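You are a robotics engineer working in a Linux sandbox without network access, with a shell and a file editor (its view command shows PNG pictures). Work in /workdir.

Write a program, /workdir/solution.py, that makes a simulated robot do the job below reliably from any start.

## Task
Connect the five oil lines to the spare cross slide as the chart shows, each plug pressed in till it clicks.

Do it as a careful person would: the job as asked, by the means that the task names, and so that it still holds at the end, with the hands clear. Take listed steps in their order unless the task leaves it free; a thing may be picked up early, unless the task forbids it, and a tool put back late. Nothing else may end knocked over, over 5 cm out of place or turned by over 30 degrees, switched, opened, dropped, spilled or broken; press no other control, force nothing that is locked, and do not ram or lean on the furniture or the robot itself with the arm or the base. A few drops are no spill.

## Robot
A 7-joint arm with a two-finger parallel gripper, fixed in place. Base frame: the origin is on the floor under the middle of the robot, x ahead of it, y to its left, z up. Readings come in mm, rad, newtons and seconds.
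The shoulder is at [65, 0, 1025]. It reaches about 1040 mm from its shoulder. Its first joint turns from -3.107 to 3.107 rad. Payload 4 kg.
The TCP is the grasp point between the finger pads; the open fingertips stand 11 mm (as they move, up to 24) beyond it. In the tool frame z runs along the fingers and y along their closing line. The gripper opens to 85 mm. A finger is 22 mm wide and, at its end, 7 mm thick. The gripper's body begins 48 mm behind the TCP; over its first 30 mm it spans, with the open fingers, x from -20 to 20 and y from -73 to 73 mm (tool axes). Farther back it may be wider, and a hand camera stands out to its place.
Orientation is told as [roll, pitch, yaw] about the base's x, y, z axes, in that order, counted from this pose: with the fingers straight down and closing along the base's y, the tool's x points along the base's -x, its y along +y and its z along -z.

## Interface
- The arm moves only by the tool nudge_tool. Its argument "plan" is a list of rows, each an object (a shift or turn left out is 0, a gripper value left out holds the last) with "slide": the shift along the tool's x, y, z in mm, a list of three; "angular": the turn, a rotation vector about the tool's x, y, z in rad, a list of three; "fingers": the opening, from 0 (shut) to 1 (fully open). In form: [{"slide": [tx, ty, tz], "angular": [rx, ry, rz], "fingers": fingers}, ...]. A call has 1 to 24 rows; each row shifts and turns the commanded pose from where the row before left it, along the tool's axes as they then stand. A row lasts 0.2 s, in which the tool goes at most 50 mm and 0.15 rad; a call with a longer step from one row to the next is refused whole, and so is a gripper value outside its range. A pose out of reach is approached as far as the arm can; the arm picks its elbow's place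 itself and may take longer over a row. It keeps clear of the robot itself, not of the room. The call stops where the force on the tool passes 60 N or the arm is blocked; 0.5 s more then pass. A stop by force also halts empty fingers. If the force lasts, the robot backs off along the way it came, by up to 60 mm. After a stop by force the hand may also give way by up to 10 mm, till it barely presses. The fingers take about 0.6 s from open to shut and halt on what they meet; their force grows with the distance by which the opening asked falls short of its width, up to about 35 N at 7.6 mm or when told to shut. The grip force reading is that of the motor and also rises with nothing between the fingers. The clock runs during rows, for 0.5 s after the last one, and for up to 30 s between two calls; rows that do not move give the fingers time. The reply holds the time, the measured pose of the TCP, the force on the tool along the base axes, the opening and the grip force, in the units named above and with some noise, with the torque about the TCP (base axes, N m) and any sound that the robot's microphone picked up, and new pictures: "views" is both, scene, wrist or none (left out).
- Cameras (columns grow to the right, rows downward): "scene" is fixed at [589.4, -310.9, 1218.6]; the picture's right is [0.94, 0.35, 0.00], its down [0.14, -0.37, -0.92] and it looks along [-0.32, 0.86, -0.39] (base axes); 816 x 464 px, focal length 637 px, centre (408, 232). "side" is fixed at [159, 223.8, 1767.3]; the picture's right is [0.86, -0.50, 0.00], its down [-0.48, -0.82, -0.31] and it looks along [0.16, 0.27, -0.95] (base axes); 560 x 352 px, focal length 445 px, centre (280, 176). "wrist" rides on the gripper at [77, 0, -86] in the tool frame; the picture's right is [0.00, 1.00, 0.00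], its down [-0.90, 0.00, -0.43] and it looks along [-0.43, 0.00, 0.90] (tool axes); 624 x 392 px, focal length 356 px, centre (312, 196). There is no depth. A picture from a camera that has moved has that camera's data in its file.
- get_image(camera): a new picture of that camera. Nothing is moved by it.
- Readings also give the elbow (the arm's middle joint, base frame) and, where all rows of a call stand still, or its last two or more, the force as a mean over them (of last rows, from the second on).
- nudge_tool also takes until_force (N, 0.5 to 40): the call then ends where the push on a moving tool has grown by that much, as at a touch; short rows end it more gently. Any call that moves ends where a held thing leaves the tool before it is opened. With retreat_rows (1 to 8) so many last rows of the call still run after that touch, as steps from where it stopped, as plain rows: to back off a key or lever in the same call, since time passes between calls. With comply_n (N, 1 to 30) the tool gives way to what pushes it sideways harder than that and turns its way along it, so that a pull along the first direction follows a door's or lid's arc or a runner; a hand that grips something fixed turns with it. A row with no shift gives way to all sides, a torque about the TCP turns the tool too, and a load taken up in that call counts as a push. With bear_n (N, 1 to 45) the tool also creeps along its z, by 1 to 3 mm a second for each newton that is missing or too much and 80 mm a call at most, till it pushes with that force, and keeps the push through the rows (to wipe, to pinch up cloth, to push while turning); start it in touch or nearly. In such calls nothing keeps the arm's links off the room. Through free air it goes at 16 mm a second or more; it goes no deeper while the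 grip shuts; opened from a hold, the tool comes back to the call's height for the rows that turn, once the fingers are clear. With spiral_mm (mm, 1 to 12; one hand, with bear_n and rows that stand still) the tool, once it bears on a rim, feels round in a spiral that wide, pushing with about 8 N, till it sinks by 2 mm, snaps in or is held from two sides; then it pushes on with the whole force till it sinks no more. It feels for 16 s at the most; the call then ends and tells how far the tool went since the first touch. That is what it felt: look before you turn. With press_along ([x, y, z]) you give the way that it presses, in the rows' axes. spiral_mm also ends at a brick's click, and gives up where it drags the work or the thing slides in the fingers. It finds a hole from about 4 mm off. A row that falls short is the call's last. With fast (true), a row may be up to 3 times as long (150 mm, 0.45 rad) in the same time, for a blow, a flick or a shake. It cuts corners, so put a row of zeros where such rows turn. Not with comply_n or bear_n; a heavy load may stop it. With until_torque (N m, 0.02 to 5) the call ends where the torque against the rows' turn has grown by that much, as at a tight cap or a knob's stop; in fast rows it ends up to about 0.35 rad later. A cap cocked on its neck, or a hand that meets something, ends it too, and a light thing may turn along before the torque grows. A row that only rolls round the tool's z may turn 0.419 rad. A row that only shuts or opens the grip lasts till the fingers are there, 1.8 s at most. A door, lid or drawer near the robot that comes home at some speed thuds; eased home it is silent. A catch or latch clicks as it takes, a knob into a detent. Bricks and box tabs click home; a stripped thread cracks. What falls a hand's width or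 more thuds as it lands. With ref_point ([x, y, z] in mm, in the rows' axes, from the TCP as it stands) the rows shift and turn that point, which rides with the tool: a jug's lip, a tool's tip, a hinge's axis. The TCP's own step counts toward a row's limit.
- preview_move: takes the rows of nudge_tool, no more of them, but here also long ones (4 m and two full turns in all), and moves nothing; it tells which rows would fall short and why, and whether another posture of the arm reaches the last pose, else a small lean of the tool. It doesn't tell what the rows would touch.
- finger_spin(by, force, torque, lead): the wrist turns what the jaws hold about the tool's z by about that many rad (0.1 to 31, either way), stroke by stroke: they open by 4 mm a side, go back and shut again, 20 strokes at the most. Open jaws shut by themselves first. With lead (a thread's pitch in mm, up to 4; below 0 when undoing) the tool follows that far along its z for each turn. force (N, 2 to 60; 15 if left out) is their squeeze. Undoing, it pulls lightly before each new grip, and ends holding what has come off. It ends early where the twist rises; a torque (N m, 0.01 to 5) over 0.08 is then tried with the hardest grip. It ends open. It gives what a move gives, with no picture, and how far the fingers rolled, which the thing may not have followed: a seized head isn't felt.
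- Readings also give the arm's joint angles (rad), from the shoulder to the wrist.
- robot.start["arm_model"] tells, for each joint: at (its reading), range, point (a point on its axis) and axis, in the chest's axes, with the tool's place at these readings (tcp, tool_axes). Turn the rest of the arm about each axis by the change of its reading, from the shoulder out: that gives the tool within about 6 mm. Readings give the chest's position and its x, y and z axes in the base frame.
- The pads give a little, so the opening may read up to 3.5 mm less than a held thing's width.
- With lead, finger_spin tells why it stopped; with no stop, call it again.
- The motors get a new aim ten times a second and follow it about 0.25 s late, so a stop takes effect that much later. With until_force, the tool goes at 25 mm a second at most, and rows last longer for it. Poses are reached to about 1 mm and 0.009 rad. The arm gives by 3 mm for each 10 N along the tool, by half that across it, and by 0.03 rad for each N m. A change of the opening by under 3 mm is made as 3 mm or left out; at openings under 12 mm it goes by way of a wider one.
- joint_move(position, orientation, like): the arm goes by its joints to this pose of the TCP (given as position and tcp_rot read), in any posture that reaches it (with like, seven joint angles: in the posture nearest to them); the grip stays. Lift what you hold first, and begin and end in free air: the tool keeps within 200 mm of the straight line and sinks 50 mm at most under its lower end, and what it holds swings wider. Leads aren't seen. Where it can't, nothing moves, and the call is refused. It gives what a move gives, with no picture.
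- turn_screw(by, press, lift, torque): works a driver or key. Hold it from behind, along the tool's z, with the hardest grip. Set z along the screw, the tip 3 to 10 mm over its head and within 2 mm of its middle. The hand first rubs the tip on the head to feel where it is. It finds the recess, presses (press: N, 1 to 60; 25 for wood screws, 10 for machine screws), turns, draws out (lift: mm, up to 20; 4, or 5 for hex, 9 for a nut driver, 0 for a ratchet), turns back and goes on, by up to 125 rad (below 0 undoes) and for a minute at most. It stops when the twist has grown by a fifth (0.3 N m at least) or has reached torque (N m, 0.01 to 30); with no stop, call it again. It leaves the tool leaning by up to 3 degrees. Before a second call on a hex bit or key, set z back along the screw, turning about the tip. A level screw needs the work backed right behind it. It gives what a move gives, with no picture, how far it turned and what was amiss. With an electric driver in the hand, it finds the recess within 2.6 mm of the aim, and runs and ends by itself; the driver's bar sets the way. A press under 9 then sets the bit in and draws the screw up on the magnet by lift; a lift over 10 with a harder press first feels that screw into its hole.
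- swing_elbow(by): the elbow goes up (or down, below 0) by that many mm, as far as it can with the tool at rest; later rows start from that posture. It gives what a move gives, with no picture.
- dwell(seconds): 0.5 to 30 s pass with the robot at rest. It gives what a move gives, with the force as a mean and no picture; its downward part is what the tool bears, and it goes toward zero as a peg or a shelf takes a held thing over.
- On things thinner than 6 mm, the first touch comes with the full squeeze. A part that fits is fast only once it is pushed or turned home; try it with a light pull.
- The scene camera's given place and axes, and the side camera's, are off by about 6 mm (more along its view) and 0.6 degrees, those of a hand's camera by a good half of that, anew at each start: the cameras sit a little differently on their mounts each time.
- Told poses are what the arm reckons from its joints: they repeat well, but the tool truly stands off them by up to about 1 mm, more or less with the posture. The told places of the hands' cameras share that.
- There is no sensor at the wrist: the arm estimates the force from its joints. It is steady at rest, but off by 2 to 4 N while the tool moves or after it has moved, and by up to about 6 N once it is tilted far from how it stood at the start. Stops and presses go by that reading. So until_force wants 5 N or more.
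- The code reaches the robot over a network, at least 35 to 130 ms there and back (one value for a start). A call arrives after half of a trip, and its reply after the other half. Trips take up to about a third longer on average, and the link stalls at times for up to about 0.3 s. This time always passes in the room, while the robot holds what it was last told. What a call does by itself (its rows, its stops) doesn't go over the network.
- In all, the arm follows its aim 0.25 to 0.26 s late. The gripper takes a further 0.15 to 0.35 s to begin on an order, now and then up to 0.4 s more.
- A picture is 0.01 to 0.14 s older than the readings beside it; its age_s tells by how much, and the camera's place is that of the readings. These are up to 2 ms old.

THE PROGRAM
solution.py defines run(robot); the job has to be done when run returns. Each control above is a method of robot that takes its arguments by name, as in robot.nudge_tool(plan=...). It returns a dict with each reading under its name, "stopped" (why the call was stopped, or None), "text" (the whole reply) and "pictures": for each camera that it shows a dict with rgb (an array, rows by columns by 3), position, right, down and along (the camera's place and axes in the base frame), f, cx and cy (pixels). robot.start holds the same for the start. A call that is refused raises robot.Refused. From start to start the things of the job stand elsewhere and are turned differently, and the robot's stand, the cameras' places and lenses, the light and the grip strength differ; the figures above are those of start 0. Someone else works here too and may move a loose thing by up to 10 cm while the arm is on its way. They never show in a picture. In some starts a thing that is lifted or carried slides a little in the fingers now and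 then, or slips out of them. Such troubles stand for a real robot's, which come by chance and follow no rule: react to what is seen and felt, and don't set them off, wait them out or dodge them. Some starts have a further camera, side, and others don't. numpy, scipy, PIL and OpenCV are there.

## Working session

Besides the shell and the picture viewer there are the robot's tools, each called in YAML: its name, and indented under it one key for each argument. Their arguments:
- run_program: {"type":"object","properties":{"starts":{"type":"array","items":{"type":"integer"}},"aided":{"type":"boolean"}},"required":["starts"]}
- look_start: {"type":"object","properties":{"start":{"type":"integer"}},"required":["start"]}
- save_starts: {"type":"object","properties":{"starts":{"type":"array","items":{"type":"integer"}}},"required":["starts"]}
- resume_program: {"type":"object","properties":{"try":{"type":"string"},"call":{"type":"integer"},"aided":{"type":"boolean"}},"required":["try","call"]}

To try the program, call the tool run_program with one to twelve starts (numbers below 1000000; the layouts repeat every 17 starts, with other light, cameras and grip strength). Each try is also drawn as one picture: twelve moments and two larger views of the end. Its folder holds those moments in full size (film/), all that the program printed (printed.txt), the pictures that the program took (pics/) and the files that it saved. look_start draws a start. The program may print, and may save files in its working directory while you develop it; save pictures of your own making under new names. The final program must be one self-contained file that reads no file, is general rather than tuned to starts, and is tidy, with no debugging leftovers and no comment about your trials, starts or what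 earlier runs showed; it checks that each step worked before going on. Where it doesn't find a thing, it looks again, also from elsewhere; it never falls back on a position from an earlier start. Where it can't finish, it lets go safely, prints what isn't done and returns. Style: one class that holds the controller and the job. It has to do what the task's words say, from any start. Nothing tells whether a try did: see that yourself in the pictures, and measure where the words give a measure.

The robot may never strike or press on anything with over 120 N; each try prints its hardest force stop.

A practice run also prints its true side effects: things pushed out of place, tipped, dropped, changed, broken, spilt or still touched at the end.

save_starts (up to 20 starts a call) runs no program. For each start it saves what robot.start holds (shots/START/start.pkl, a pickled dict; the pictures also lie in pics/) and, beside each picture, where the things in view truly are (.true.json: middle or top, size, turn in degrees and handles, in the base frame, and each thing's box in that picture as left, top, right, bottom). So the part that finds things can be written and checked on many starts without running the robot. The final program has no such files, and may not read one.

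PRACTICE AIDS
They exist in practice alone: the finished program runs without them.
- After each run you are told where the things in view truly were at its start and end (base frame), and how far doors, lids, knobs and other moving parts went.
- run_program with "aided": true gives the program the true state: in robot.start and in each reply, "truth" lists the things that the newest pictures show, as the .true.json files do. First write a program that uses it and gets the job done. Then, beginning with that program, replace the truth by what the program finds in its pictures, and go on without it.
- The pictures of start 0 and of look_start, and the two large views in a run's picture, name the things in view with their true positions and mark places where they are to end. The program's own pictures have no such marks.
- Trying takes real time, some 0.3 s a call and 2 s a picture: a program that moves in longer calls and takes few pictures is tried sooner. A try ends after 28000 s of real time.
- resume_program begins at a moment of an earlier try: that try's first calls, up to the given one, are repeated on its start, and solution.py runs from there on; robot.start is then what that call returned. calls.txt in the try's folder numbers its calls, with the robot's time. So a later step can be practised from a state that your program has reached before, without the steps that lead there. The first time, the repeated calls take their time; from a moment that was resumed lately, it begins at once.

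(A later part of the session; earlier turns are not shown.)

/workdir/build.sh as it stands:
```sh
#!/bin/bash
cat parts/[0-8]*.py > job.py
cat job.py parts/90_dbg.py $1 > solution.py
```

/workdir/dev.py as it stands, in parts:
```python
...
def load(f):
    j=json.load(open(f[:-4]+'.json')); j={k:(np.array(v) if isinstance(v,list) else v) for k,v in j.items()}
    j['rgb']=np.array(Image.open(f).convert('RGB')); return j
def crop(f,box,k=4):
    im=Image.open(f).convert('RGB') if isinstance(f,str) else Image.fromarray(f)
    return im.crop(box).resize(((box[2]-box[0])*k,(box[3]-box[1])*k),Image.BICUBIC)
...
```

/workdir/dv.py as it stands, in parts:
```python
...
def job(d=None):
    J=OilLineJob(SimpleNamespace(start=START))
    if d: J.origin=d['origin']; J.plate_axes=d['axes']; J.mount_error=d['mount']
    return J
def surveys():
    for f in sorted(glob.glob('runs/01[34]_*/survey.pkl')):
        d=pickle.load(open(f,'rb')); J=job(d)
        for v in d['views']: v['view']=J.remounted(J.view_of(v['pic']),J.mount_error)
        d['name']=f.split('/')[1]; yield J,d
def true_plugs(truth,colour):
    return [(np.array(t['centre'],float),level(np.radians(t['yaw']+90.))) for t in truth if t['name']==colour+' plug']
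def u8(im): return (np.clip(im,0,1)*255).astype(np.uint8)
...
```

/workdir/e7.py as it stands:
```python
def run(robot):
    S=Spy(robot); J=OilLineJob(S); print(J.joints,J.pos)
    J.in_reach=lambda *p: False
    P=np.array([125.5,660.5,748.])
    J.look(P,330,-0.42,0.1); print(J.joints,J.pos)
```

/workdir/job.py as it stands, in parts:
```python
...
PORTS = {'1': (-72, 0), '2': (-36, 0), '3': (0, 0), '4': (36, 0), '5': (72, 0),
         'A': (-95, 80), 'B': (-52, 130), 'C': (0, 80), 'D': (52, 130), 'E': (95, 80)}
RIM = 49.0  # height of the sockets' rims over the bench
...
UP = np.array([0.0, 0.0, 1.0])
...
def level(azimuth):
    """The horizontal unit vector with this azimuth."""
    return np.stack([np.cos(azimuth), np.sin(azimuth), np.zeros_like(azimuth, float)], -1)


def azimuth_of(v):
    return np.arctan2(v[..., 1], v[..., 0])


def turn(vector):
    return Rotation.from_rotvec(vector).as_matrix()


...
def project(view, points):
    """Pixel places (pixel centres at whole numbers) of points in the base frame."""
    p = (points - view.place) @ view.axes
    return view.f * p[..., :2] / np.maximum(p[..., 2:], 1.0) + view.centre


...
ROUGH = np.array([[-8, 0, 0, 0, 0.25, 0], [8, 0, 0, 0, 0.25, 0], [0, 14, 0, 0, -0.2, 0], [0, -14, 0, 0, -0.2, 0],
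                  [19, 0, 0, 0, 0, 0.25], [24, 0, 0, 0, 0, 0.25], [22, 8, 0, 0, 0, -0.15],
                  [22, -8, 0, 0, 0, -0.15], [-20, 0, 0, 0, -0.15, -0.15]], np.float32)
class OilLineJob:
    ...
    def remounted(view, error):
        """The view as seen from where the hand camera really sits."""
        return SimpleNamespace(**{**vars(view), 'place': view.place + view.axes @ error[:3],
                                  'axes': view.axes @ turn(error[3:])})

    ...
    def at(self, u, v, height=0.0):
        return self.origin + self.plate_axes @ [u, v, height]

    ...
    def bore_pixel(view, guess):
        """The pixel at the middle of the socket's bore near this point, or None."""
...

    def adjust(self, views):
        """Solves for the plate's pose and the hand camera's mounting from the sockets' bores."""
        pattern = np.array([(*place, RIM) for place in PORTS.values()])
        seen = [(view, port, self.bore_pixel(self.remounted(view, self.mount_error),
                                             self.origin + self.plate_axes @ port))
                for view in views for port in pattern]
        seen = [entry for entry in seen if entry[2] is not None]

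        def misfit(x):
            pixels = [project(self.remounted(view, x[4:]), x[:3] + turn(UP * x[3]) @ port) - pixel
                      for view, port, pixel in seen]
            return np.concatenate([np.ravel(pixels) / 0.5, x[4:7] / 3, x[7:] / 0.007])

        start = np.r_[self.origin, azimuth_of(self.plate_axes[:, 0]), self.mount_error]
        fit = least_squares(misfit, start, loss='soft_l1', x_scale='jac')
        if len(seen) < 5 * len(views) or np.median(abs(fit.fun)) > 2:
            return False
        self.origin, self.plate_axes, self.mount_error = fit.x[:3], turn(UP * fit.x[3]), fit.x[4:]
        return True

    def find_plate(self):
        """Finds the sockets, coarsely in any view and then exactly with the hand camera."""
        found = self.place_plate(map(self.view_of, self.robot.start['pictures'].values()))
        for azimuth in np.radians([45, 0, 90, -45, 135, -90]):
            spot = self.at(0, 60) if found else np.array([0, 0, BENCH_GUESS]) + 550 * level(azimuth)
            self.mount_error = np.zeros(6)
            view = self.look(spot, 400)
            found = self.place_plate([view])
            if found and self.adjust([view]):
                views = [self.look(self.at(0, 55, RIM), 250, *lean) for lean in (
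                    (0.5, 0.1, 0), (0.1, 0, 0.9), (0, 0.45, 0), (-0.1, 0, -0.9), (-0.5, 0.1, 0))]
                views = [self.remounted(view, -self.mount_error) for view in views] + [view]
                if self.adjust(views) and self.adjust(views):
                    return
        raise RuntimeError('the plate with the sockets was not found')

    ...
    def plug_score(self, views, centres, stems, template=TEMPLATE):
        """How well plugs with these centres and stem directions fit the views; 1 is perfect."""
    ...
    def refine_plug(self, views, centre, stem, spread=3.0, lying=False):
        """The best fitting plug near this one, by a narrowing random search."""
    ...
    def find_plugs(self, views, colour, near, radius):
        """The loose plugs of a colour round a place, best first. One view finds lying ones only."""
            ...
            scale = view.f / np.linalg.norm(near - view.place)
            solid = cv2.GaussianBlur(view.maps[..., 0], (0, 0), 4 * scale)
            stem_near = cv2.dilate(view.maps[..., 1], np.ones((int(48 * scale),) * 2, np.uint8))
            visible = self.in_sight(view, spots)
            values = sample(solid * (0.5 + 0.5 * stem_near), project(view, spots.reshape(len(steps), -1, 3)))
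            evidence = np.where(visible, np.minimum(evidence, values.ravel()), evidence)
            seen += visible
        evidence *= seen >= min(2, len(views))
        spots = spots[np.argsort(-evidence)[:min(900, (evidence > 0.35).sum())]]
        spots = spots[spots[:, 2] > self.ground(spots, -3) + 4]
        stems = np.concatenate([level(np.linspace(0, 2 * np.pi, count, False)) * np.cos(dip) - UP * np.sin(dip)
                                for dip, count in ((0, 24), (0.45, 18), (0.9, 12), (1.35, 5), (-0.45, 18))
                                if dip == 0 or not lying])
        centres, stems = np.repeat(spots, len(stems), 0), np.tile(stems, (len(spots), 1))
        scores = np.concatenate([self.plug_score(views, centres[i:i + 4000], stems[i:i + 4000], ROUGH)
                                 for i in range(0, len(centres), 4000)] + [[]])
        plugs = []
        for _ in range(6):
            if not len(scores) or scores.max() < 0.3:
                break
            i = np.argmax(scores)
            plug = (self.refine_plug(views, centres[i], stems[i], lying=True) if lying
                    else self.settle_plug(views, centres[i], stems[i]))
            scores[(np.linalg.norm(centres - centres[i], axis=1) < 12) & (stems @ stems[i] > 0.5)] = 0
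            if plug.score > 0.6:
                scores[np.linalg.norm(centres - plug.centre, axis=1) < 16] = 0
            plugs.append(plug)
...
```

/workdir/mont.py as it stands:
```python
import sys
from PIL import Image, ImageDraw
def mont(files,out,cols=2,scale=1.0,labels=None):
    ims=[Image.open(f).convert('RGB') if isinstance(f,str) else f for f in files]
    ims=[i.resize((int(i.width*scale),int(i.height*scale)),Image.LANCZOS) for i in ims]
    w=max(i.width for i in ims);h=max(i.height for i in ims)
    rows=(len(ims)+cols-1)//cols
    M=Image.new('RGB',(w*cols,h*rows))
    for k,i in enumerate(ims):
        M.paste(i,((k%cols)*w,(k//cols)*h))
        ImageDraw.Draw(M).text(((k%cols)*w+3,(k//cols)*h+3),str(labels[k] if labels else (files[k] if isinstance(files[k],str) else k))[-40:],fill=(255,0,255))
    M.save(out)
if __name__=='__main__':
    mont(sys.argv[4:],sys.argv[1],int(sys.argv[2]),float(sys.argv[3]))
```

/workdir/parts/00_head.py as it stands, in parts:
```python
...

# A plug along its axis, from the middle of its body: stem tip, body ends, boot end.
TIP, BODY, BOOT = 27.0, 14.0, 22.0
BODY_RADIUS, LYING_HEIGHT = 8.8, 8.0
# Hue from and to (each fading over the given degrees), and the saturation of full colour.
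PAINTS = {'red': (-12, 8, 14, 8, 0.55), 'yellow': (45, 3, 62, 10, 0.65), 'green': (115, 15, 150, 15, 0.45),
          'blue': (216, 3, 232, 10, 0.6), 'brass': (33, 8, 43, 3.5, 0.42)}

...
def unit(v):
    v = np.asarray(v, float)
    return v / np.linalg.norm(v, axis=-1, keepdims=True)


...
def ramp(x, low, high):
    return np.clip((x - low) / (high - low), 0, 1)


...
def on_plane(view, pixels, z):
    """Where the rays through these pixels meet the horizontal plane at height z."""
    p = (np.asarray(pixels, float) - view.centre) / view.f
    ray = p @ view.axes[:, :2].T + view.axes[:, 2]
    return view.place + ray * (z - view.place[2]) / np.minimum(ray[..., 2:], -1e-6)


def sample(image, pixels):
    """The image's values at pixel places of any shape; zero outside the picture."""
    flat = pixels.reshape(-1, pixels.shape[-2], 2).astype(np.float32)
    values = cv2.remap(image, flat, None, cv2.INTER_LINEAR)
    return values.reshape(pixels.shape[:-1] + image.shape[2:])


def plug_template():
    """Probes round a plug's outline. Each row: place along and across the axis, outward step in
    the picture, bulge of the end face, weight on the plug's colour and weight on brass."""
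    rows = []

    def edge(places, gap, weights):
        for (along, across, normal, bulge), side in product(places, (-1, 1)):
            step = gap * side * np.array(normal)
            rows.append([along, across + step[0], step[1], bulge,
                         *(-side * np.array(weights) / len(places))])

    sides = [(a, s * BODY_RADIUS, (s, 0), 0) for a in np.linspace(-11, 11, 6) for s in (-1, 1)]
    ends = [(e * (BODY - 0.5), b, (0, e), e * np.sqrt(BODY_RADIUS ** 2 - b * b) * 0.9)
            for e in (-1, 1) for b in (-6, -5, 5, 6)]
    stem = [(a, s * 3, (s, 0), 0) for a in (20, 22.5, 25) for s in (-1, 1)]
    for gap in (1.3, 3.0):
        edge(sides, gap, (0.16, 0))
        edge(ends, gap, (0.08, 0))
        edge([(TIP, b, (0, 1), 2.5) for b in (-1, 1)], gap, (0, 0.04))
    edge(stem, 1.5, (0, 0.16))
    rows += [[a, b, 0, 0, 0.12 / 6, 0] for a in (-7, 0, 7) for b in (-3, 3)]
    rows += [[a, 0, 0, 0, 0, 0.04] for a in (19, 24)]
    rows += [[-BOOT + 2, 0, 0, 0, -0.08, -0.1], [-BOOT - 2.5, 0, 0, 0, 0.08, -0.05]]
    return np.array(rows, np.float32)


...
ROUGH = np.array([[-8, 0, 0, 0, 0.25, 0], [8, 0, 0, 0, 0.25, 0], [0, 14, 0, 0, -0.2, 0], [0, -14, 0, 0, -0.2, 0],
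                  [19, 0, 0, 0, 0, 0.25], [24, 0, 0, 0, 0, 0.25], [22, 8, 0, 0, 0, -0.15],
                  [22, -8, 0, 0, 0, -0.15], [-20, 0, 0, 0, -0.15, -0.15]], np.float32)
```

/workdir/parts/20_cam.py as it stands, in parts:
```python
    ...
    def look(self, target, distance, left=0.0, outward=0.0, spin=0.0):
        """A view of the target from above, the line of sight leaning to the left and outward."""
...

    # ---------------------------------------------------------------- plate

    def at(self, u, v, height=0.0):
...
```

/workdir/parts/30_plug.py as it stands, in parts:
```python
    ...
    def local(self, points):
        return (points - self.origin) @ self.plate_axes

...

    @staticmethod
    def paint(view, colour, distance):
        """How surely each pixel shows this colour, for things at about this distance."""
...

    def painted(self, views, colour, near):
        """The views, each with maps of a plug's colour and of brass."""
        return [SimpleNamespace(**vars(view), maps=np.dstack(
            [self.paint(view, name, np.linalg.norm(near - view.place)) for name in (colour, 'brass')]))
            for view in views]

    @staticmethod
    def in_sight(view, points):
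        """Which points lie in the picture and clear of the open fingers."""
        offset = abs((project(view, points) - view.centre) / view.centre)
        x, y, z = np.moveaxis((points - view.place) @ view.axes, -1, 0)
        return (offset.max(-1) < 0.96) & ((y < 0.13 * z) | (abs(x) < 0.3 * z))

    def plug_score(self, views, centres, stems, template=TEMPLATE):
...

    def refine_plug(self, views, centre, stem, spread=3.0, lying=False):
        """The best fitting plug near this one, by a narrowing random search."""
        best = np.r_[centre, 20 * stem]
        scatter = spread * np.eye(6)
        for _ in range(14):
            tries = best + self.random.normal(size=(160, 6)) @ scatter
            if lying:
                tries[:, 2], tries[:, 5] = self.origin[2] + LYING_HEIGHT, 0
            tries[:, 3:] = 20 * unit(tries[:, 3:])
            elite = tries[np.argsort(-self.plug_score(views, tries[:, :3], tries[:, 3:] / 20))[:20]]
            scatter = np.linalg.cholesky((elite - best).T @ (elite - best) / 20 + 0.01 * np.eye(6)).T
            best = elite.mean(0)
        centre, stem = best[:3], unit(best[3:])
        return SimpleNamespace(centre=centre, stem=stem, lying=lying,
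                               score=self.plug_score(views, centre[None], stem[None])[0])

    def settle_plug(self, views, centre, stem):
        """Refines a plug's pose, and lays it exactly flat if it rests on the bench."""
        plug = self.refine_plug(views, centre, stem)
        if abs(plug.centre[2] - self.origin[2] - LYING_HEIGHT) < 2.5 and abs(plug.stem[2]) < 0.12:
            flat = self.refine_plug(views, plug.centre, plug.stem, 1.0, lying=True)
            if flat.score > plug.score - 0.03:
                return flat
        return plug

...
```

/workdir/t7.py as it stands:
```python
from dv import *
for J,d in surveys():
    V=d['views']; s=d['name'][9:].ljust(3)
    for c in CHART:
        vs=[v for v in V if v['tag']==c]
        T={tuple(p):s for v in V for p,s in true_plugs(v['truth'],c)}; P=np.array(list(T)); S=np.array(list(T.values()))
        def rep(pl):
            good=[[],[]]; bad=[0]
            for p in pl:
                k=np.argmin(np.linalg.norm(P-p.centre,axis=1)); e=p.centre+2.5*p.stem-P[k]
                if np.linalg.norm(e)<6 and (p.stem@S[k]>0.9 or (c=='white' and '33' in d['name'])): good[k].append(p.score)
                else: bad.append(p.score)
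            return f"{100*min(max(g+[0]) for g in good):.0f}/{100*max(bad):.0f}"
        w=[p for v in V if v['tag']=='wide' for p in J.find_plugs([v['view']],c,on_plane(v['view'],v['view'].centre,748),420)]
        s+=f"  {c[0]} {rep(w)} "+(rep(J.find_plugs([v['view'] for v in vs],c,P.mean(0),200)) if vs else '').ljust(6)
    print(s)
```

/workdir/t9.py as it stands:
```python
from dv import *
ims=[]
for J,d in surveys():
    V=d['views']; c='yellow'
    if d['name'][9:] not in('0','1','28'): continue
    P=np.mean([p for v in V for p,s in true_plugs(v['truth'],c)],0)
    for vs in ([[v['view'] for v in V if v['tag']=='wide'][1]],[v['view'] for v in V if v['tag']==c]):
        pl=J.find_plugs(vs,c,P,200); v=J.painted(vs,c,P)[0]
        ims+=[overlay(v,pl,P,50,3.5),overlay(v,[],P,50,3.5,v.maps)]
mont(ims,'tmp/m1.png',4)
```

View /workdir/tmp/m1.png

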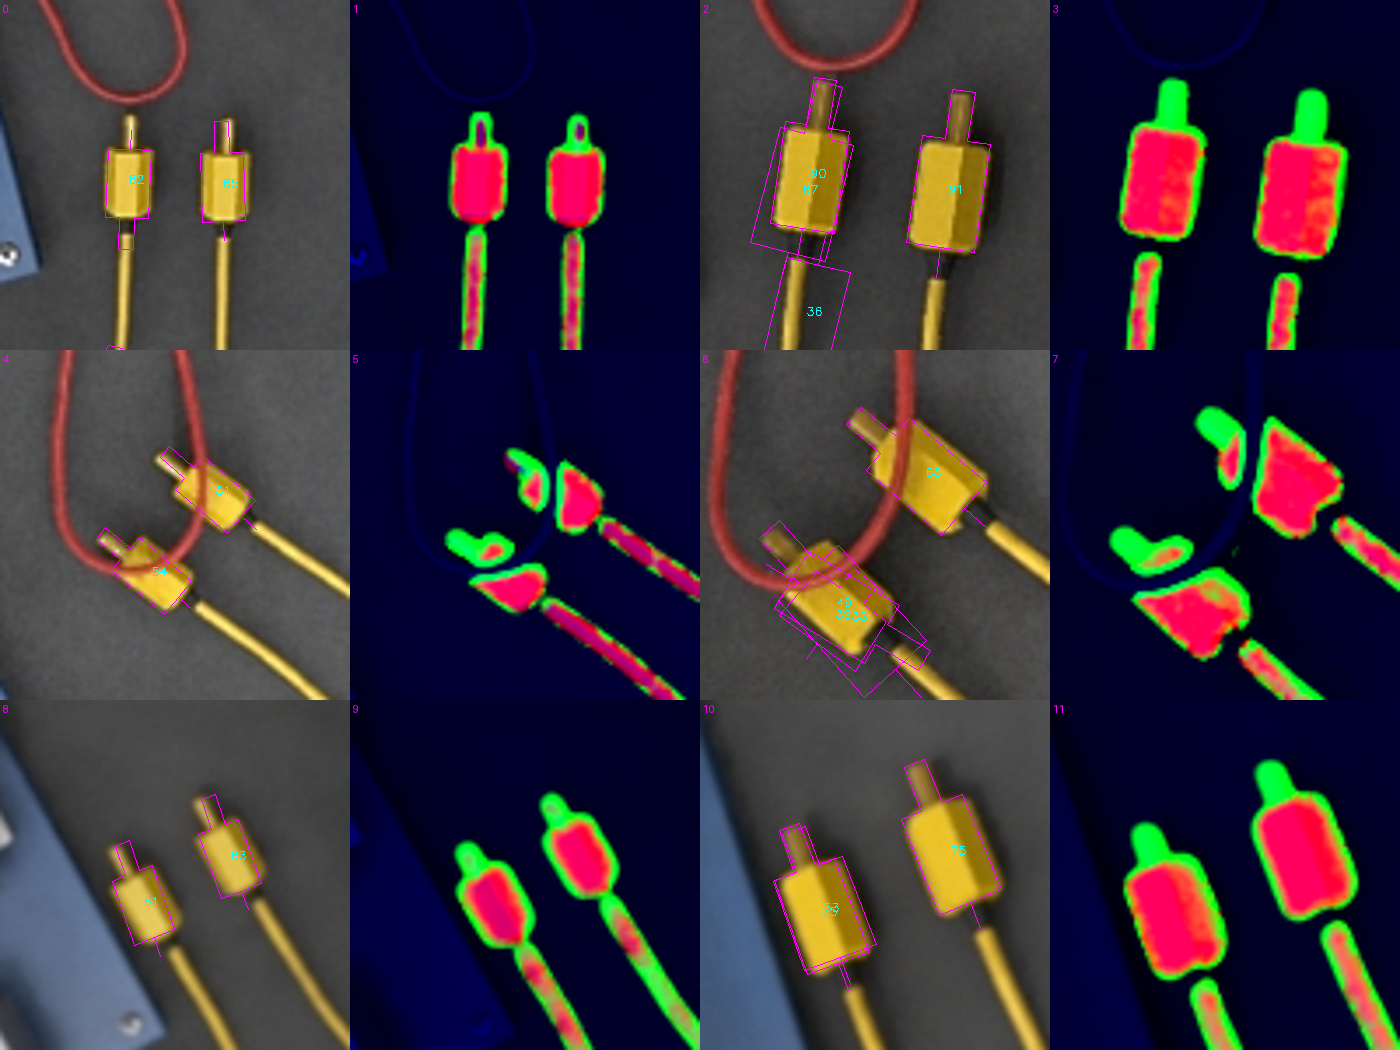

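```bash
cd /workdir && python3 - <<'EOF'
s=open('parts/00_head.py').read()
s=s.replace("'brass': (33, 8, 43, 3.5, 0.42)","'brass': (33, 8, 52, 10, 0.42)").replace("'yellow': (45, 3, 62, 10, 0.65)","'yellow': (44, 5, 62, 10, 0.65)")
s=s.replace("for a in (20, 22.5, 25) for s","for a in (19, 21, 24) for s")
s=s.replace("    rows += [[a, 0, 0, 0, 0, 0.04] for a in (19, 24)]\n","    rows += [[a, 0, 0, 0, 0, 0.05] for a in (18, 20.5)]\n")
s=s.replace("[[-BOOT + 2, 0, 0, 0, -0.08, -0.1], [-BOOT - 2.5, 0, 0, 0, 0.08, -0.05]]","[[-BOOT + 2.5, 0, 0, 0, -0.08, -0.12], [-BOOT - 2.5, 0, 0, 0, 0.06, 0]]")
s=s.replace("[19, 0, 0, 0, 0, 0.25], [24, 0, 0, 0, 0, 0.25]","[19, 0, 0, 0, 0, 0.3], [24, 0, 0, 0, 0, 0.2]").replace("[-20, 0, 0, 0, -0.15, -0.15]","[-19, 0, 0, 0, -0.15, -0.15]")
open('parts/00_head.py','w').write(s)
s=open('parts/30_plug.py').read()
old=s[s.index("    def painted"):s.index("    @staticmethod\n    def in_sight")]
s=s.replace(old,'''    def painted(self, views, colour, near):
        """The views, each with maps of a plug's colour, bridged under crossing lines, and of brass."""
        result = []
        for view in views:
            distance = np.linalg.norm(near - view.place)
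            disc = cv2.getStructuringElement(cv2.MORPH_ELLIPSE, (int(8 * view.f / distance) | 1,) * 2)
            body, value = self.paint(view, colour, distance), view.image.max(2)
            bright = ramp(value / (cv2.morphologyEx(value, cv2.MORPH_CLOSE, disc) + 0.01), 0.55, 0.75)
            body = np.maximum(body, bright * cv2.morphologyEx(body, cv2.MORPH_CLOSE, disc))
            result.append(SimpleNamespace(**vars(view), maps=np.dstack([body, self.paint(view, 'brass', distance)])))
        return result

''')
open('parts/30_plug.py','w').write(s)
EOF
./build.sh e7.py; python3 t7.py
```

```text
0    r 74/42         b 77/0         y 0/47 85/71   g 77/47 87/55   w 84/48 93/40 
1    r 70/42         b 73/41         y 0/57 72/52   g 74/26 84/0    w 82/49 89/49 
19   r 74/0         b 78/31         y 64/43 85/67   g 77/43 86/57   w 83/54 90/0  
20   r 77/22         b 77/31         y 67/38 82/73   g 81/46 89/75   w 84/54 93/51 
22   r 74/38 83/75   b 69/32 82/46   y 0/39         g 78/50         w 83/51 87/59 
24   r 76/0         b 63/0         y 64/45 82/67   g 71/34 82/0    w 83/52 94/70 
26   r 74/0 84/74   b 73/0 83/53   y 67/33         g 78/31         w 84/46 94/68 
28   r 69/0         b 73/0         y 0/45 77/45   g 72/43 81/50   w 81/56 91/59 
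30   r 69/0 84/75   b 77/0 84/53   y 63/39         g 73/37         w 81/56 87/0  
32   r 70/22 82/81   b 71/37 82/0    y 0/57         g 75/41         w 83/50 94/75 
33   r 72/42 87/60   b 78/35 87/48   y 66/51         g 75/48         w 80/60 90/44 
```

```bash
cd /workdir && sed -i "s/not in('0','1','28')/not in('0','22','32')/" t9.py && python3 t9.py
```

```text
<string>:436: RuntimeWarning: invalid value encountered in scalar divide
Traceback (most recent call last):
  File "/workdir/t9.py", line 8, in <module>
    pl=J.find_plugs(vs,c,P,200); v=J.painted(vs,c,P)[0]
  File "<string>", line 486, in find_plugs
ValueError: zero-dimensional arrays cannot be concatenated
```

View /workdir/tmp/m1.png

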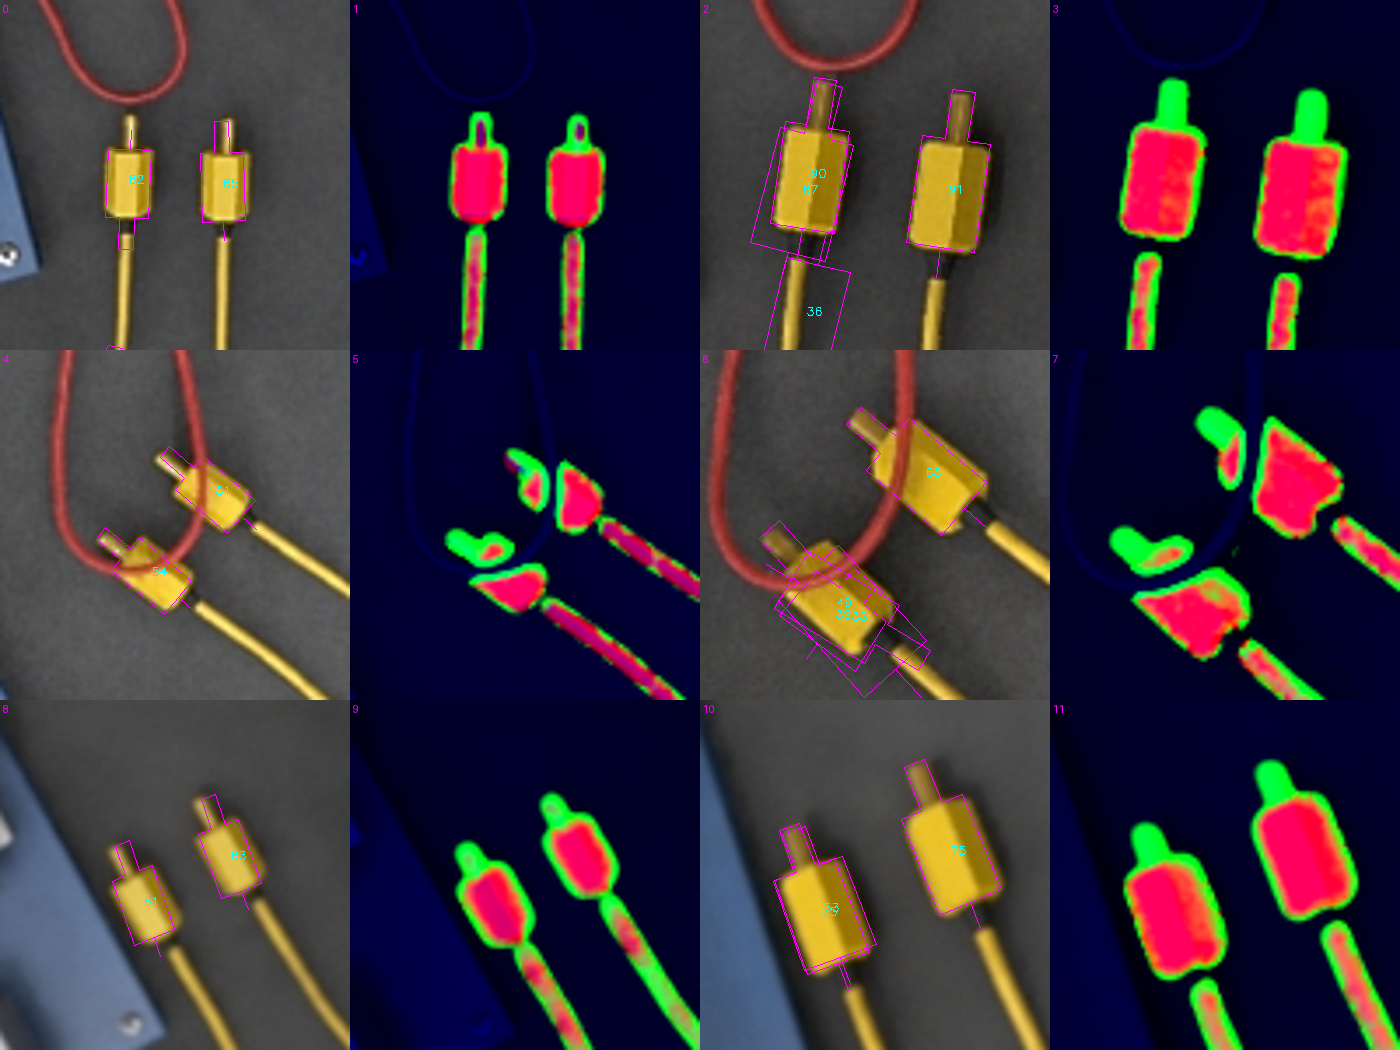

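```bash
cd /workdir && cat > t9.py <<'EOF'
from dv import *
for J,d in surveys():
    V=d['views']; c='yellow'
    v=[v for v in V if v['tag']=='wide'][1]; T=true_plugs(v['truth'],c); P=T[0][0]
    pv=J.painted([v['view']],c,P)
    print(d['name'][9:],[ [round(float(J.refine_plug(pv,p-2.5*s,k*s,1.5,True).score),2) for k in(1,-1)] for p,s in T],[(round(float(q.score),2),round(min(np.linalg.norm(q.centre-p) for p,s in T))) for q in J.find_plugs([v['view']],c,on_plane(v['view'],v['view'].centre,748),420)])
EOF
python3 t9.py
```

```text
0 [[0.67, 0.54], [0.65, 0.53]] [(0.65, 2), (0.46, 139), (0.39, 119), (0.37, 98)]
1 [[0.53, 0.52], [0.48, 0.46]] [(0.57, 18), (0.47, 8), (0.39, 150), (0.33, 111)]
19 [[0.64, 0.53], [0.63, 0.52]] [(0.64, 3), (0.63, 2), (0.43, 430), (0.43, 127), (0.34, 126)]
20 [[0.68, 0.5], [0.69, 0.53]] [(0.69, 3), (0.67, 3), (0.38, 41), (0.38, 128)]
22 [[0.64, 0.53], [0.64, 0.55]] [(0.64, 4), (0.39, 129), (0.38, 43), (0.37, 98), (0.37, 39), (0.35, 114)]
24 [[0.64, 0.5], [0.63, 0.51]] [(0.64, 6), (0.63, 6), (0.45, 153), (0.35, 79)]
26 [[0.68, 0.53], [0.67, 0.46]] [(0.68, 2), (0.67, 2), (0.32, 145)]
28 [[0.51, 0.52], [0.6, 0.51]] [(0.61, 6), (0.45, 147), (0.34, 123), (0.34, 67)]
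30 [[0.65, 0.49], [0.63, 0.45]] [(0.65, 3), (0.63, 3), (0.39, 317), (0.39, 313), (0.33, 96), (0.32, 134)]
32 [[0.66, 0.58], [0.62, 0.52]] [(0.58, 4), (0.48, 400), (0.45, 152), (0.45, 381)]
33 [[0.68, 0.47], [0.66, 0.53]] [(0.68, 3), (0.66, 2), (0.42, 39), (0.39, 152), (0.36, 76), (0.36, 123)]
```

```bash
cd /workdir
python3 - <<'EOF'
s=open('parts/30_plug.py').read()
old=s[s.index("        scores = np.concatenate([self.plug_score"):s.index("        plugs = []")]
s=s.replace(old,'''        if not len(centres):
            return []
        rough = np.concatenate([self.plug_score(views, centres[i:i + 4000], stems[i:i + 4000], ROUGH)
                                for i in range(0, len(centres), 4000)])
        keep = np.argsort(-rough)[:5000]
        centres, stems = centres[keep], stems[keep]
        scores = self.plug_score(views, centres, stems)
''').replace("for _ in range(6):\n            if not len(scores) or scores.max() < 0.3:","for _ in range(8):\n            if scores.max() < 0.25:").replace("min(900,","min(1500,")
open('parts/30_plug.py','w').write(s)
s=open('parts/20_cam.py').read()
old=s[s.index("    def adjust"):s.index("    def find_plate")]
s=s.replace(old,'''    def adjust(self, views):
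        """Solves for the plate's pose and the hand camera's mounting from the sockets' bores."""
        pattern = np.array([(*place, RIM - 0.8) for place in PORTS.values()])
        seen = [(i, port, self.bore_pixel(self.remounted(view, self.mount_error), self.at(*port)))
                for i, view in enumerate(views) for port in pattern]
        seen = [entry for entry in seen if entry[2] is not None]
        if len(seen) < 5 * len(views):
            return False

        def misfit(x):
            arm_errors = x[10:].reshape(-1, 3)
            cameras = [self.remounted(view, x[4:10]) for view in views]
            pixels = [project(cameras[i], x[:3] + turn(UP * x[3]) @ port + arm_errors[i]) - pixel
                      for i, port, pixel in seen]
            return np.concatenate([np.ravel(pixels) / 0.2, x[4:7] / 3, x[7:10] / 0.007, x[10:] / 0.5])

        start = np.r_[self.origin, azimuth_of(self.plate_axes[:, 0]), self.mount_error, np.zeros(3 * len(views))]
        fit = least_squares(misfit, start, loss='soft_l1', x_scale='jac')
        if np.median(abs(fit.fun)) > 3:
            return False
        self.origin, self.plate_axes, self.mount_error = fit.x[:3], turn(UP * fit.x[3]), fit.x[4:10]
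        return True

''')
open('parts/20_cam.py','w').write(s)
EOF
./build.sh e7.py; python3 t7.py
cat > t10.py <<'EOF'
from dv import *
import t3
for J,d in surveys():
    if d['name'].endswith('22'):
        v=d['views'][3]; ch=[t for t in v['truth'] if 'chart' in t['name']][0]; print(ch)
        vw=v['view']; c=np.array(ch['centre']); ex=level(np.radians(ch['yaw'])); ey=np.cross(UP,ex)
        g=cv2.cvtColor(u8(vw.image),cv2.COLOR_RGB2GRAY)
        Image.fromarray(u8(vw.image)).crop((220,90,520,320)).resize((1200,920),Image.BICUBIC).save('tmp/m1.png')
        for px in ((238,268),(474,298)): P=on_plane(vw,px,740)-c; print(P@ex,P@ey)
pl=pickle.load(open('plates.pkl','rb'))
for s in range(17):
    x,y,a=pl[s]; g=np.array([292.5,285.5]); o=np.r_[g+np.round((np.array([x,y])-g)/35.355)*35.355,0]; u=level(np.radians(-45.)); v=np.cross(UP,u)
    for f in glob.glob(f'shots/{s}/pics/*.true.json'):
        j=json.load(open(f)); j=j if isinstance(j,list) else j.get('things',j); ch=[t for t in j if 'chart' in t['name']]
        if ch: t=ch[0]; print(s,round((t['centre']-o)@u),round((t['centre']-o)@v),t['yaw']+45,end=' | '); break
EOF
python3 t10.py
```

```text
0    r 74/40         b 77/0         y 65/52 85/68   g 76/33 87/55   w 84/50 93/38 
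1    r 70/47         b 72/41         y 0/57 0/62    g 74/0 84/47   w 82/49 89/0  
19   r 74/0         b 78/31         y 63/52 85/69   g 77/37 86/56   w 83/54 90/0  
20   r 77/0         b 77/31         y 68/50 82/66   g 81/38 89/75   w 84/55 93/42 
22   r 74/41 83/75   b 69/31 82/47   y 64/52         g 78/42         w 83/51 87/36 
24   r 76/0         b 63/0         y 64/47 82/61   g 71/0 82/0    w 83/52 94/70 
26   r 73/0 84/74   b 73/0 83/50   y 67/39         g 78/30         w 84/46 94/68 
28   r 70/0         b 73/0         y 56/45 77/60   g 72/32 81/50   w 81/51 91/57 
30   r 69/0 84/75   b 77/0 84/52   y 62/40         g 73/30         w 81/56 87/0  
32   r 70/0 82/81   b 71/37 82/0    y 62/54         g 75/41         w 83/51 94/75 
33   r 72/42 87/60   b 78/34 87/50   y 66/54         g 75/49         w 80/60 90/55 Traceback (most recent call last):
  File "/workdir/t10.py", line 5, in <module>
    v=d['views'][3]; ch=[t for t in v['truth'] if 'chart' in t['name']][0]; print(ch)
                        ~~~~~~~~~~~~~~~~~~~~~~~~~~~~~~~~~~~~~~~~~~~~~~~^^^
IndexError: list index out of range
```

View /workdir/tmp/m1.png

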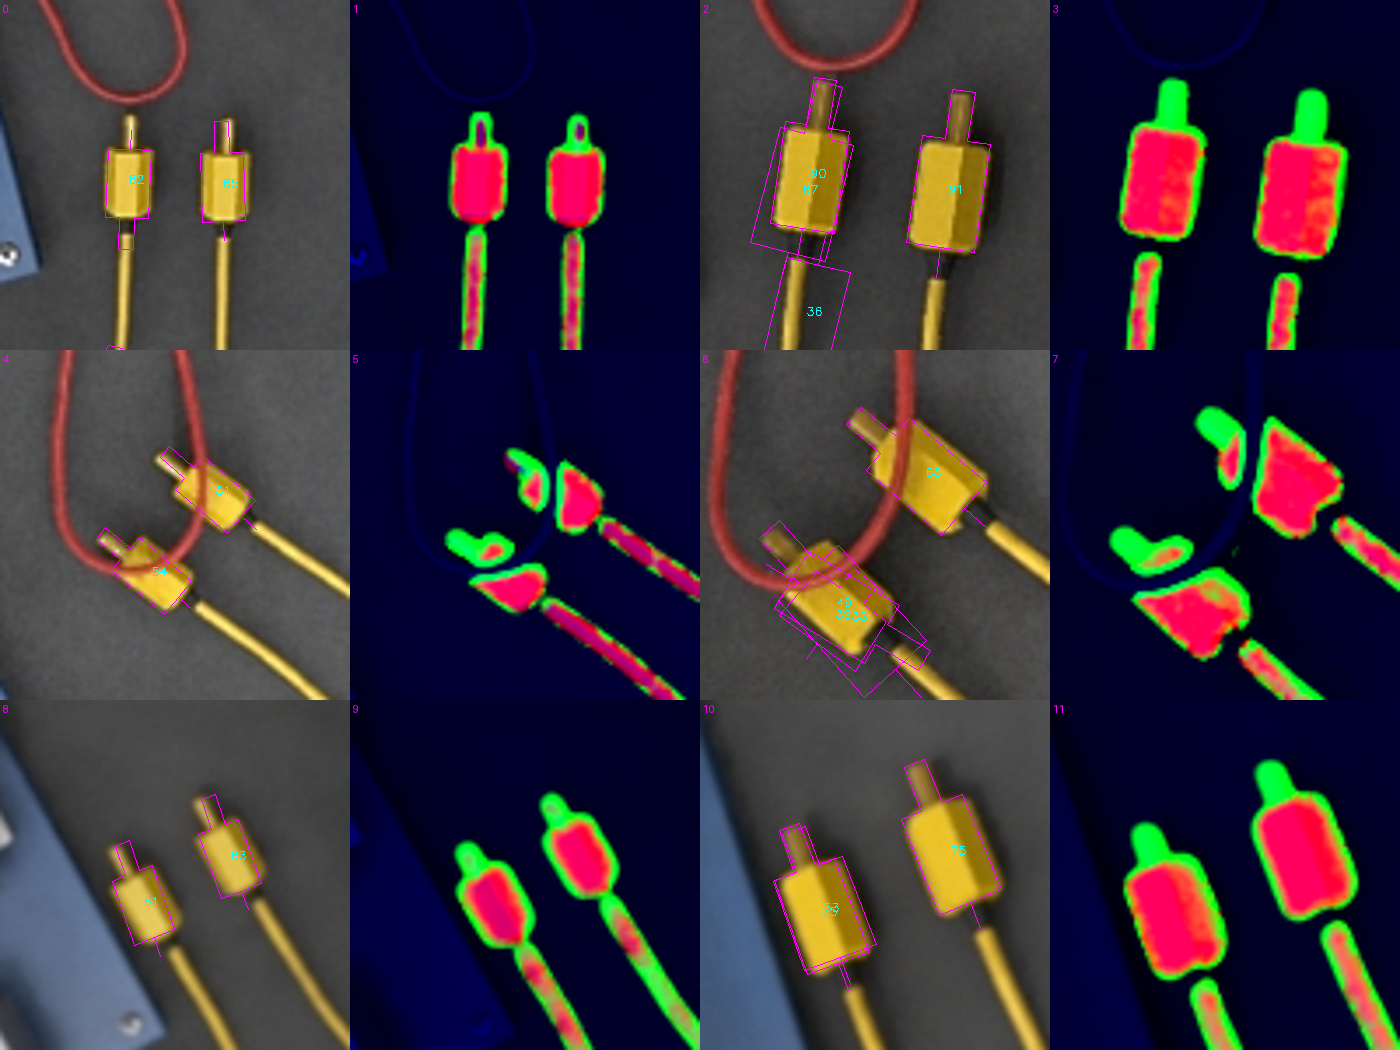

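```bash
cd /workdir && echo "if os.path.exists('tmp/m1.png'): os.remove('tmp/m1.png')" >> dv.py && sed -i "s/ch=\[t for t in v\['truth'\] if 'chart' in t\['name'\]\]\[0\]; print(ch)/ch=dict(centre=[588,565,873.],yaw=-48.)/; s/^import t3//; s/resize((1200,920)/resize((900,690)/" t10.py && python3 t10.py
```

```text
-214.00133596151105 -90.58578094063132
227.81421252102757 -80.53448896325155
3 -72 299 16.0 | 8 -20 329 19.0 | 
```

View /workdir/tmp/m1.png

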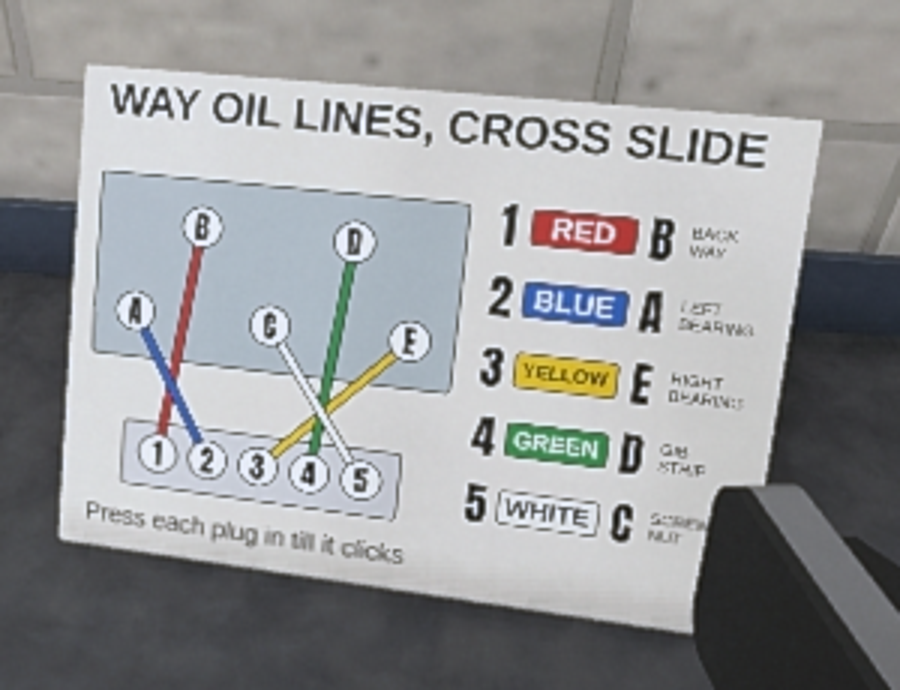

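```bash
cd /workdir && python3 - <<'EOF'
s=open('parts/30_plug.py').read()
old=s[s.index("    def refine_plug"):s.index("    def settle_plug")]
s=s.replace(old,'''    def refine_plug(self, views, centre, stem, spread=3.0, lying=False):
        """The best fitting plug near this one; a lying one is kept flat on the bench."""
        def pose(x):
            free = [1, 1, not lying]
            return x[:, :3] * free + lying * UP * (self.origin[2] + LYING_HEIGHT), unit(x[:, 3:] * free)

        best, score = self.climb(lambda x: self.plug_score(views, *pose(x)), np.r_[centre, 20 * stem], spread)
        centres, stems = pose(best[None])
        return SimpleNamespace(centre=centres[0], stem=stems[0], lying=lying, score=score)

''')
open('parts/30_plug.py','w').write(s)
s=open('parts/20_cam.py').read()
s=s.replace('''    # ---------------------------------------------------------------- plate
''','''    def climb(self, score, start, spread):
        """Maximises a score over rows of parameters by a narrowing random search."""
        best, scatter = start, spread * np.eye(len(start))
        for _ in range(16):
            tries = best + self.random.normal(size=(160, len(start))) @ scatter
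            steps = tries[np.argsort(-score(tries))[:20]] - best
            scatter = np.linalg.cholesky(steps.T @ steps / 20 + 0.01 * np.eye(len(start))).T
            best = best + steps.mean(0)
        return best, score(best[None])[0]

    # ---------------------------------------------------------------- plate
''')
open('parts/20_cam.py','w').write(s)
s=open('parts/00_head.py').read()
s=s.replace('''# A plug along''','''# The chart is an A3 sheet that leans back. Its diagram's ports: from the foot's middle, right and up.
SHEET_WIDTH, SHEET_HEIGHT, SHEET_LEAN = 420.0, 297.0, 0.47
DIAGRAM = {'1': (-155, 64), '2': (-126, 64), '3': (-97, 64), '4': (-68, 64), '5': (-39, 64),
           'A': (-174, 150), 'B': (-139, 204), 'C': (-97, 150), 'D': (-55, 204), 'E': (-20, 150)}

# A plug along''')
open('parts/00_head.py','w').write(s)
EOF
cat > parts/35_chart.py <<'EOF'
    # ---------------------------------------------------------------- chart

    def on_sheet(self, stands, places):
        """Base-frame points of places on the sheet, for rows of stands (u, v, 200 * heading)."""
        heading = azimuth_of(self.plate_axes[:, 0]) + stands[:, 2:] / 200
        rise = np.cos(SHEET_LEAN) * UP + np.sin(SHEET_LEAN) * level(heading + np.pi / 2)
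        foot = self.origin + stands[:, None, :2] @ self.plate_axes[:, :2].T
        return foot + places[:, :1] * level(heading) + places[:, 1:] * rise

    def find_sheet(self, view):
        """The stand at which the sheet's outline best fits a bright area, and how well."""
        pale = view.image.min(2)
        pale = cv2.GaussianBlur(cv2.morphologyEx(pale, cv2.MORPH_CLOSE, np.ones((9, 9), np.uint8)), (0, 0), 1)
        across, up = np.linspace(-0.45, 0.45, 8) * SHEET_WIDTH, np.linspace(0.05, 0.95, 6) * SHEET_HEIGHT
        outline = np.array([(x, y, 0, n) for x in across for y, n in ((0, 1), (SHEET_HEIGHT, -1))]
                           + [(-n * SHEET_WIDTH / 2, y, n, 0) for y in up for n in (-1, 1)])

        def contrast(stands, gap):
            inside, outside = (
                sample(pale, project(view, self.on_sheet(stands, outline[:, :2] + step * outline[:, 2:])))
                for step in (gap, -gap))
            return ((outside > 0) * np.clip((inside - outside) / (inside + 0.05), -0.2, 0.5)).mean(1) * 2

        stands = np.mgrid[-300:300:14.0, 130:480:14.0, -130:131:13.0].reshape(3, -1).T
        stand = stands[np.argmax(contrast(stands, 14))]
        return self.climb(lambda x: contrast(x, 2) + contrast(x, 5), stand, 6.0)

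    def read_diagram(self, view, stand):
        """Each colour's two ports, as the diagram's strokes join them; None if they are unclear."""
        pairs = [a + b for a in '12345' for b in 'ABCDE']
        strokes = np.array([np.linspace(DIAGRAM[a], DIAGRAM[b], 20)[3:-3] for a, b in pairs])
        pixels = project(view, self.on_sheet(stand[None], strokes.reshape(-1, 2))).reshape(25, -1, 2)
        lines = {}
        for colour in ('red', 'blue', 'yellow', 'green'):
            paint = cv2.dilate(self.paint(view, colour, 500), np.ones((3, 3), np.uint8))
            cover = sample(paint, pixels).mean(1)
            if cover.max() < 0.45 or np.sort(cover)[-2] > 0.8 * cover.max():
                return None
            lines[colour] = pairs[np.argmax(cover)]
        lines['white'] = ''.join(port for port in PORTS if port not in ''.join(lines.values()))
        return lines if len(lines['white']) == 2 else None

    def read_chart(self):
        """Finds the chart behind the slide and reads which line joins which ports."""
        for u, v, outward in ((0, 240, 0.3), (0, 280, 0.5), (-150, 260, 0.4), (150, 260, 0.4)):
            view = self.look(self.at(u, v, 60), 580, outward=outward)
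            stand, contrast = self.find_sheet(view)
            self.lines = self.read_diagram(view, stand) if contrast > 0.7 else None
            if self.lines:
                self.chart_stand = stand
                return
        raise RuntimeError('the chart could not be read')

EOF
cat > t10.py <<'EOF'
from dv import *
for J,d in surveys():
    if d['name'].endswith('22'):
        v=d['views'][3]['view']; st,c=J.find_sheet(v); print(st,c,J.local(np.array([588,565,873.])),J.read_diagram(v,st))
        X,Y=np.meshgrid(np.arange(-220,30,.4),np.arange(305,-10,-.4)); P=J.on_sheet(st[None],np.c_[X.ravel(),Y.ravel()]).reshape(*X.shape,3)
        im=u8(sample(v.image,project(v,P)))
        for x,y in DIAGRAM.values(): cv2.drawMarker(im,(int((x+220)/.4),int((305-y)/.4)),(255,0,255),0,30)
        Image.fromarray(im).save('tmp/m1.png')
EOF
./build.sh e7.py; python3 t10.py
```

```text
[ 30.17 288.98 -13.63] 1.0874559 [ 37.54 381.5  133.98] None
```

View /workdir/tmp/m1.png

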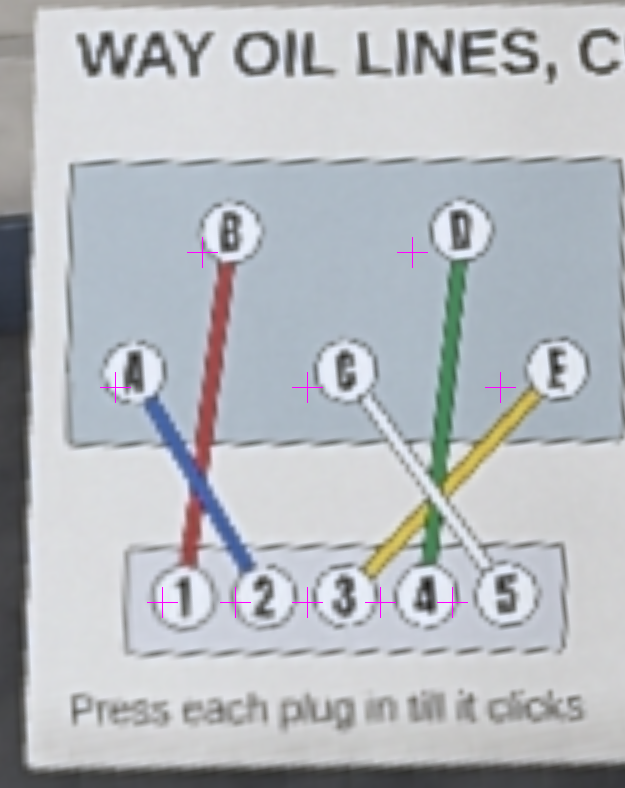

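```bash
cd /workdir && cat > t10.py <<'EOF'
from dv import *
for J,d in surveys():
    if d['name'].endswith('22'):
        v=d['views'][3]['view']
        for lean in (22,25,28,30,32,35):
            SHEET_LEAN=np.radians(lean); SHEET_HEIGHT=265/np.cos(SHEET_LEAN); g=sys.modules['dv'].__dict__; g['SHEET_LEAN']=SHEET_LEAN; g['SHEET_HEIGHT']=SHEET_HEIGHT
            st,c=J.find_sheet(v)
            px={'1':(157,454),'5':(361,482),'A':(136,311),'B':(202,228),'D':(355,243),'E':(410,342),'TL':(87,66),'TR':(823,121),'BL':(58,540)}
            out=[]
            for k,p in px.items():
                p=np.array(p)/3+[220,90]-.5
                out.append(k+str(least_squares(lambda x:project(v,J.on_sheet(st[None],x[None])[0,0])-p,[0,100.]).x.round()))
            print(lean,round(SHEET_HEIGHT),st,round(float(c),3),*out)
EOF
python3 t10.py
```

```text
22 286 [ 29.29 288.65 -11.08] 0.846 1[-144.   70.] 5[-16.  69.] A[-160.  161.] B[-121.  216.] D[-32. 216.] E[  5. 161.] TL[-192.  303.] TR[202. 304.] BL[-208.   -0.]
25 292 [ 30.27 288.72 -13.24] 0.984 1[-146.   67.] 5[-17.  68.] A[-164.  158.] B[-126.  213.] D[-35. 214.] E[  3. 159.] TL[-201.  301.] TR[204. 304.] BL[-210.   -2.]
28 300 [ 30.43 288.96 -13.42] 1.216 1[-148.   65.] 5[-18.  66.] A[-167.  156.] B[-129.  211.] D[-36. 212.] E[  3. 157.] TL[-207.  301.] TR[209. 304.] BL[-210.   -3.]
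30 306 [ 32.05 285.94 -12.23] 1.237 1[-149.   68.] 5[-19.  68.] A[-169.  157.] B[-131.  213.] D[-38. 213.] E[  1. 158.] TL[-211.  303.] TR[211. 305.] BL[-211.    1.]
32 312 [ 28.07 287.87 -11.43] 0.888 1[-146.   66.] 5[-15.  66.] A[-167.  156.] B[-129.  212.] D[-34. 212.] E[  5. 156.] TL[-210.  304.] TR[219. 305.] BL[-207.    0.]
35 324 [ 26.57 288.21 -10.6 ] 0.828 1[-145.   66.] 5[-14.  65.] A[-167.  155.] B[-129.  212.] D[-33. 212.] E[  7. 155.] TL[-213.  306.] TR[227. 307.] BL[-205.    1.]
```

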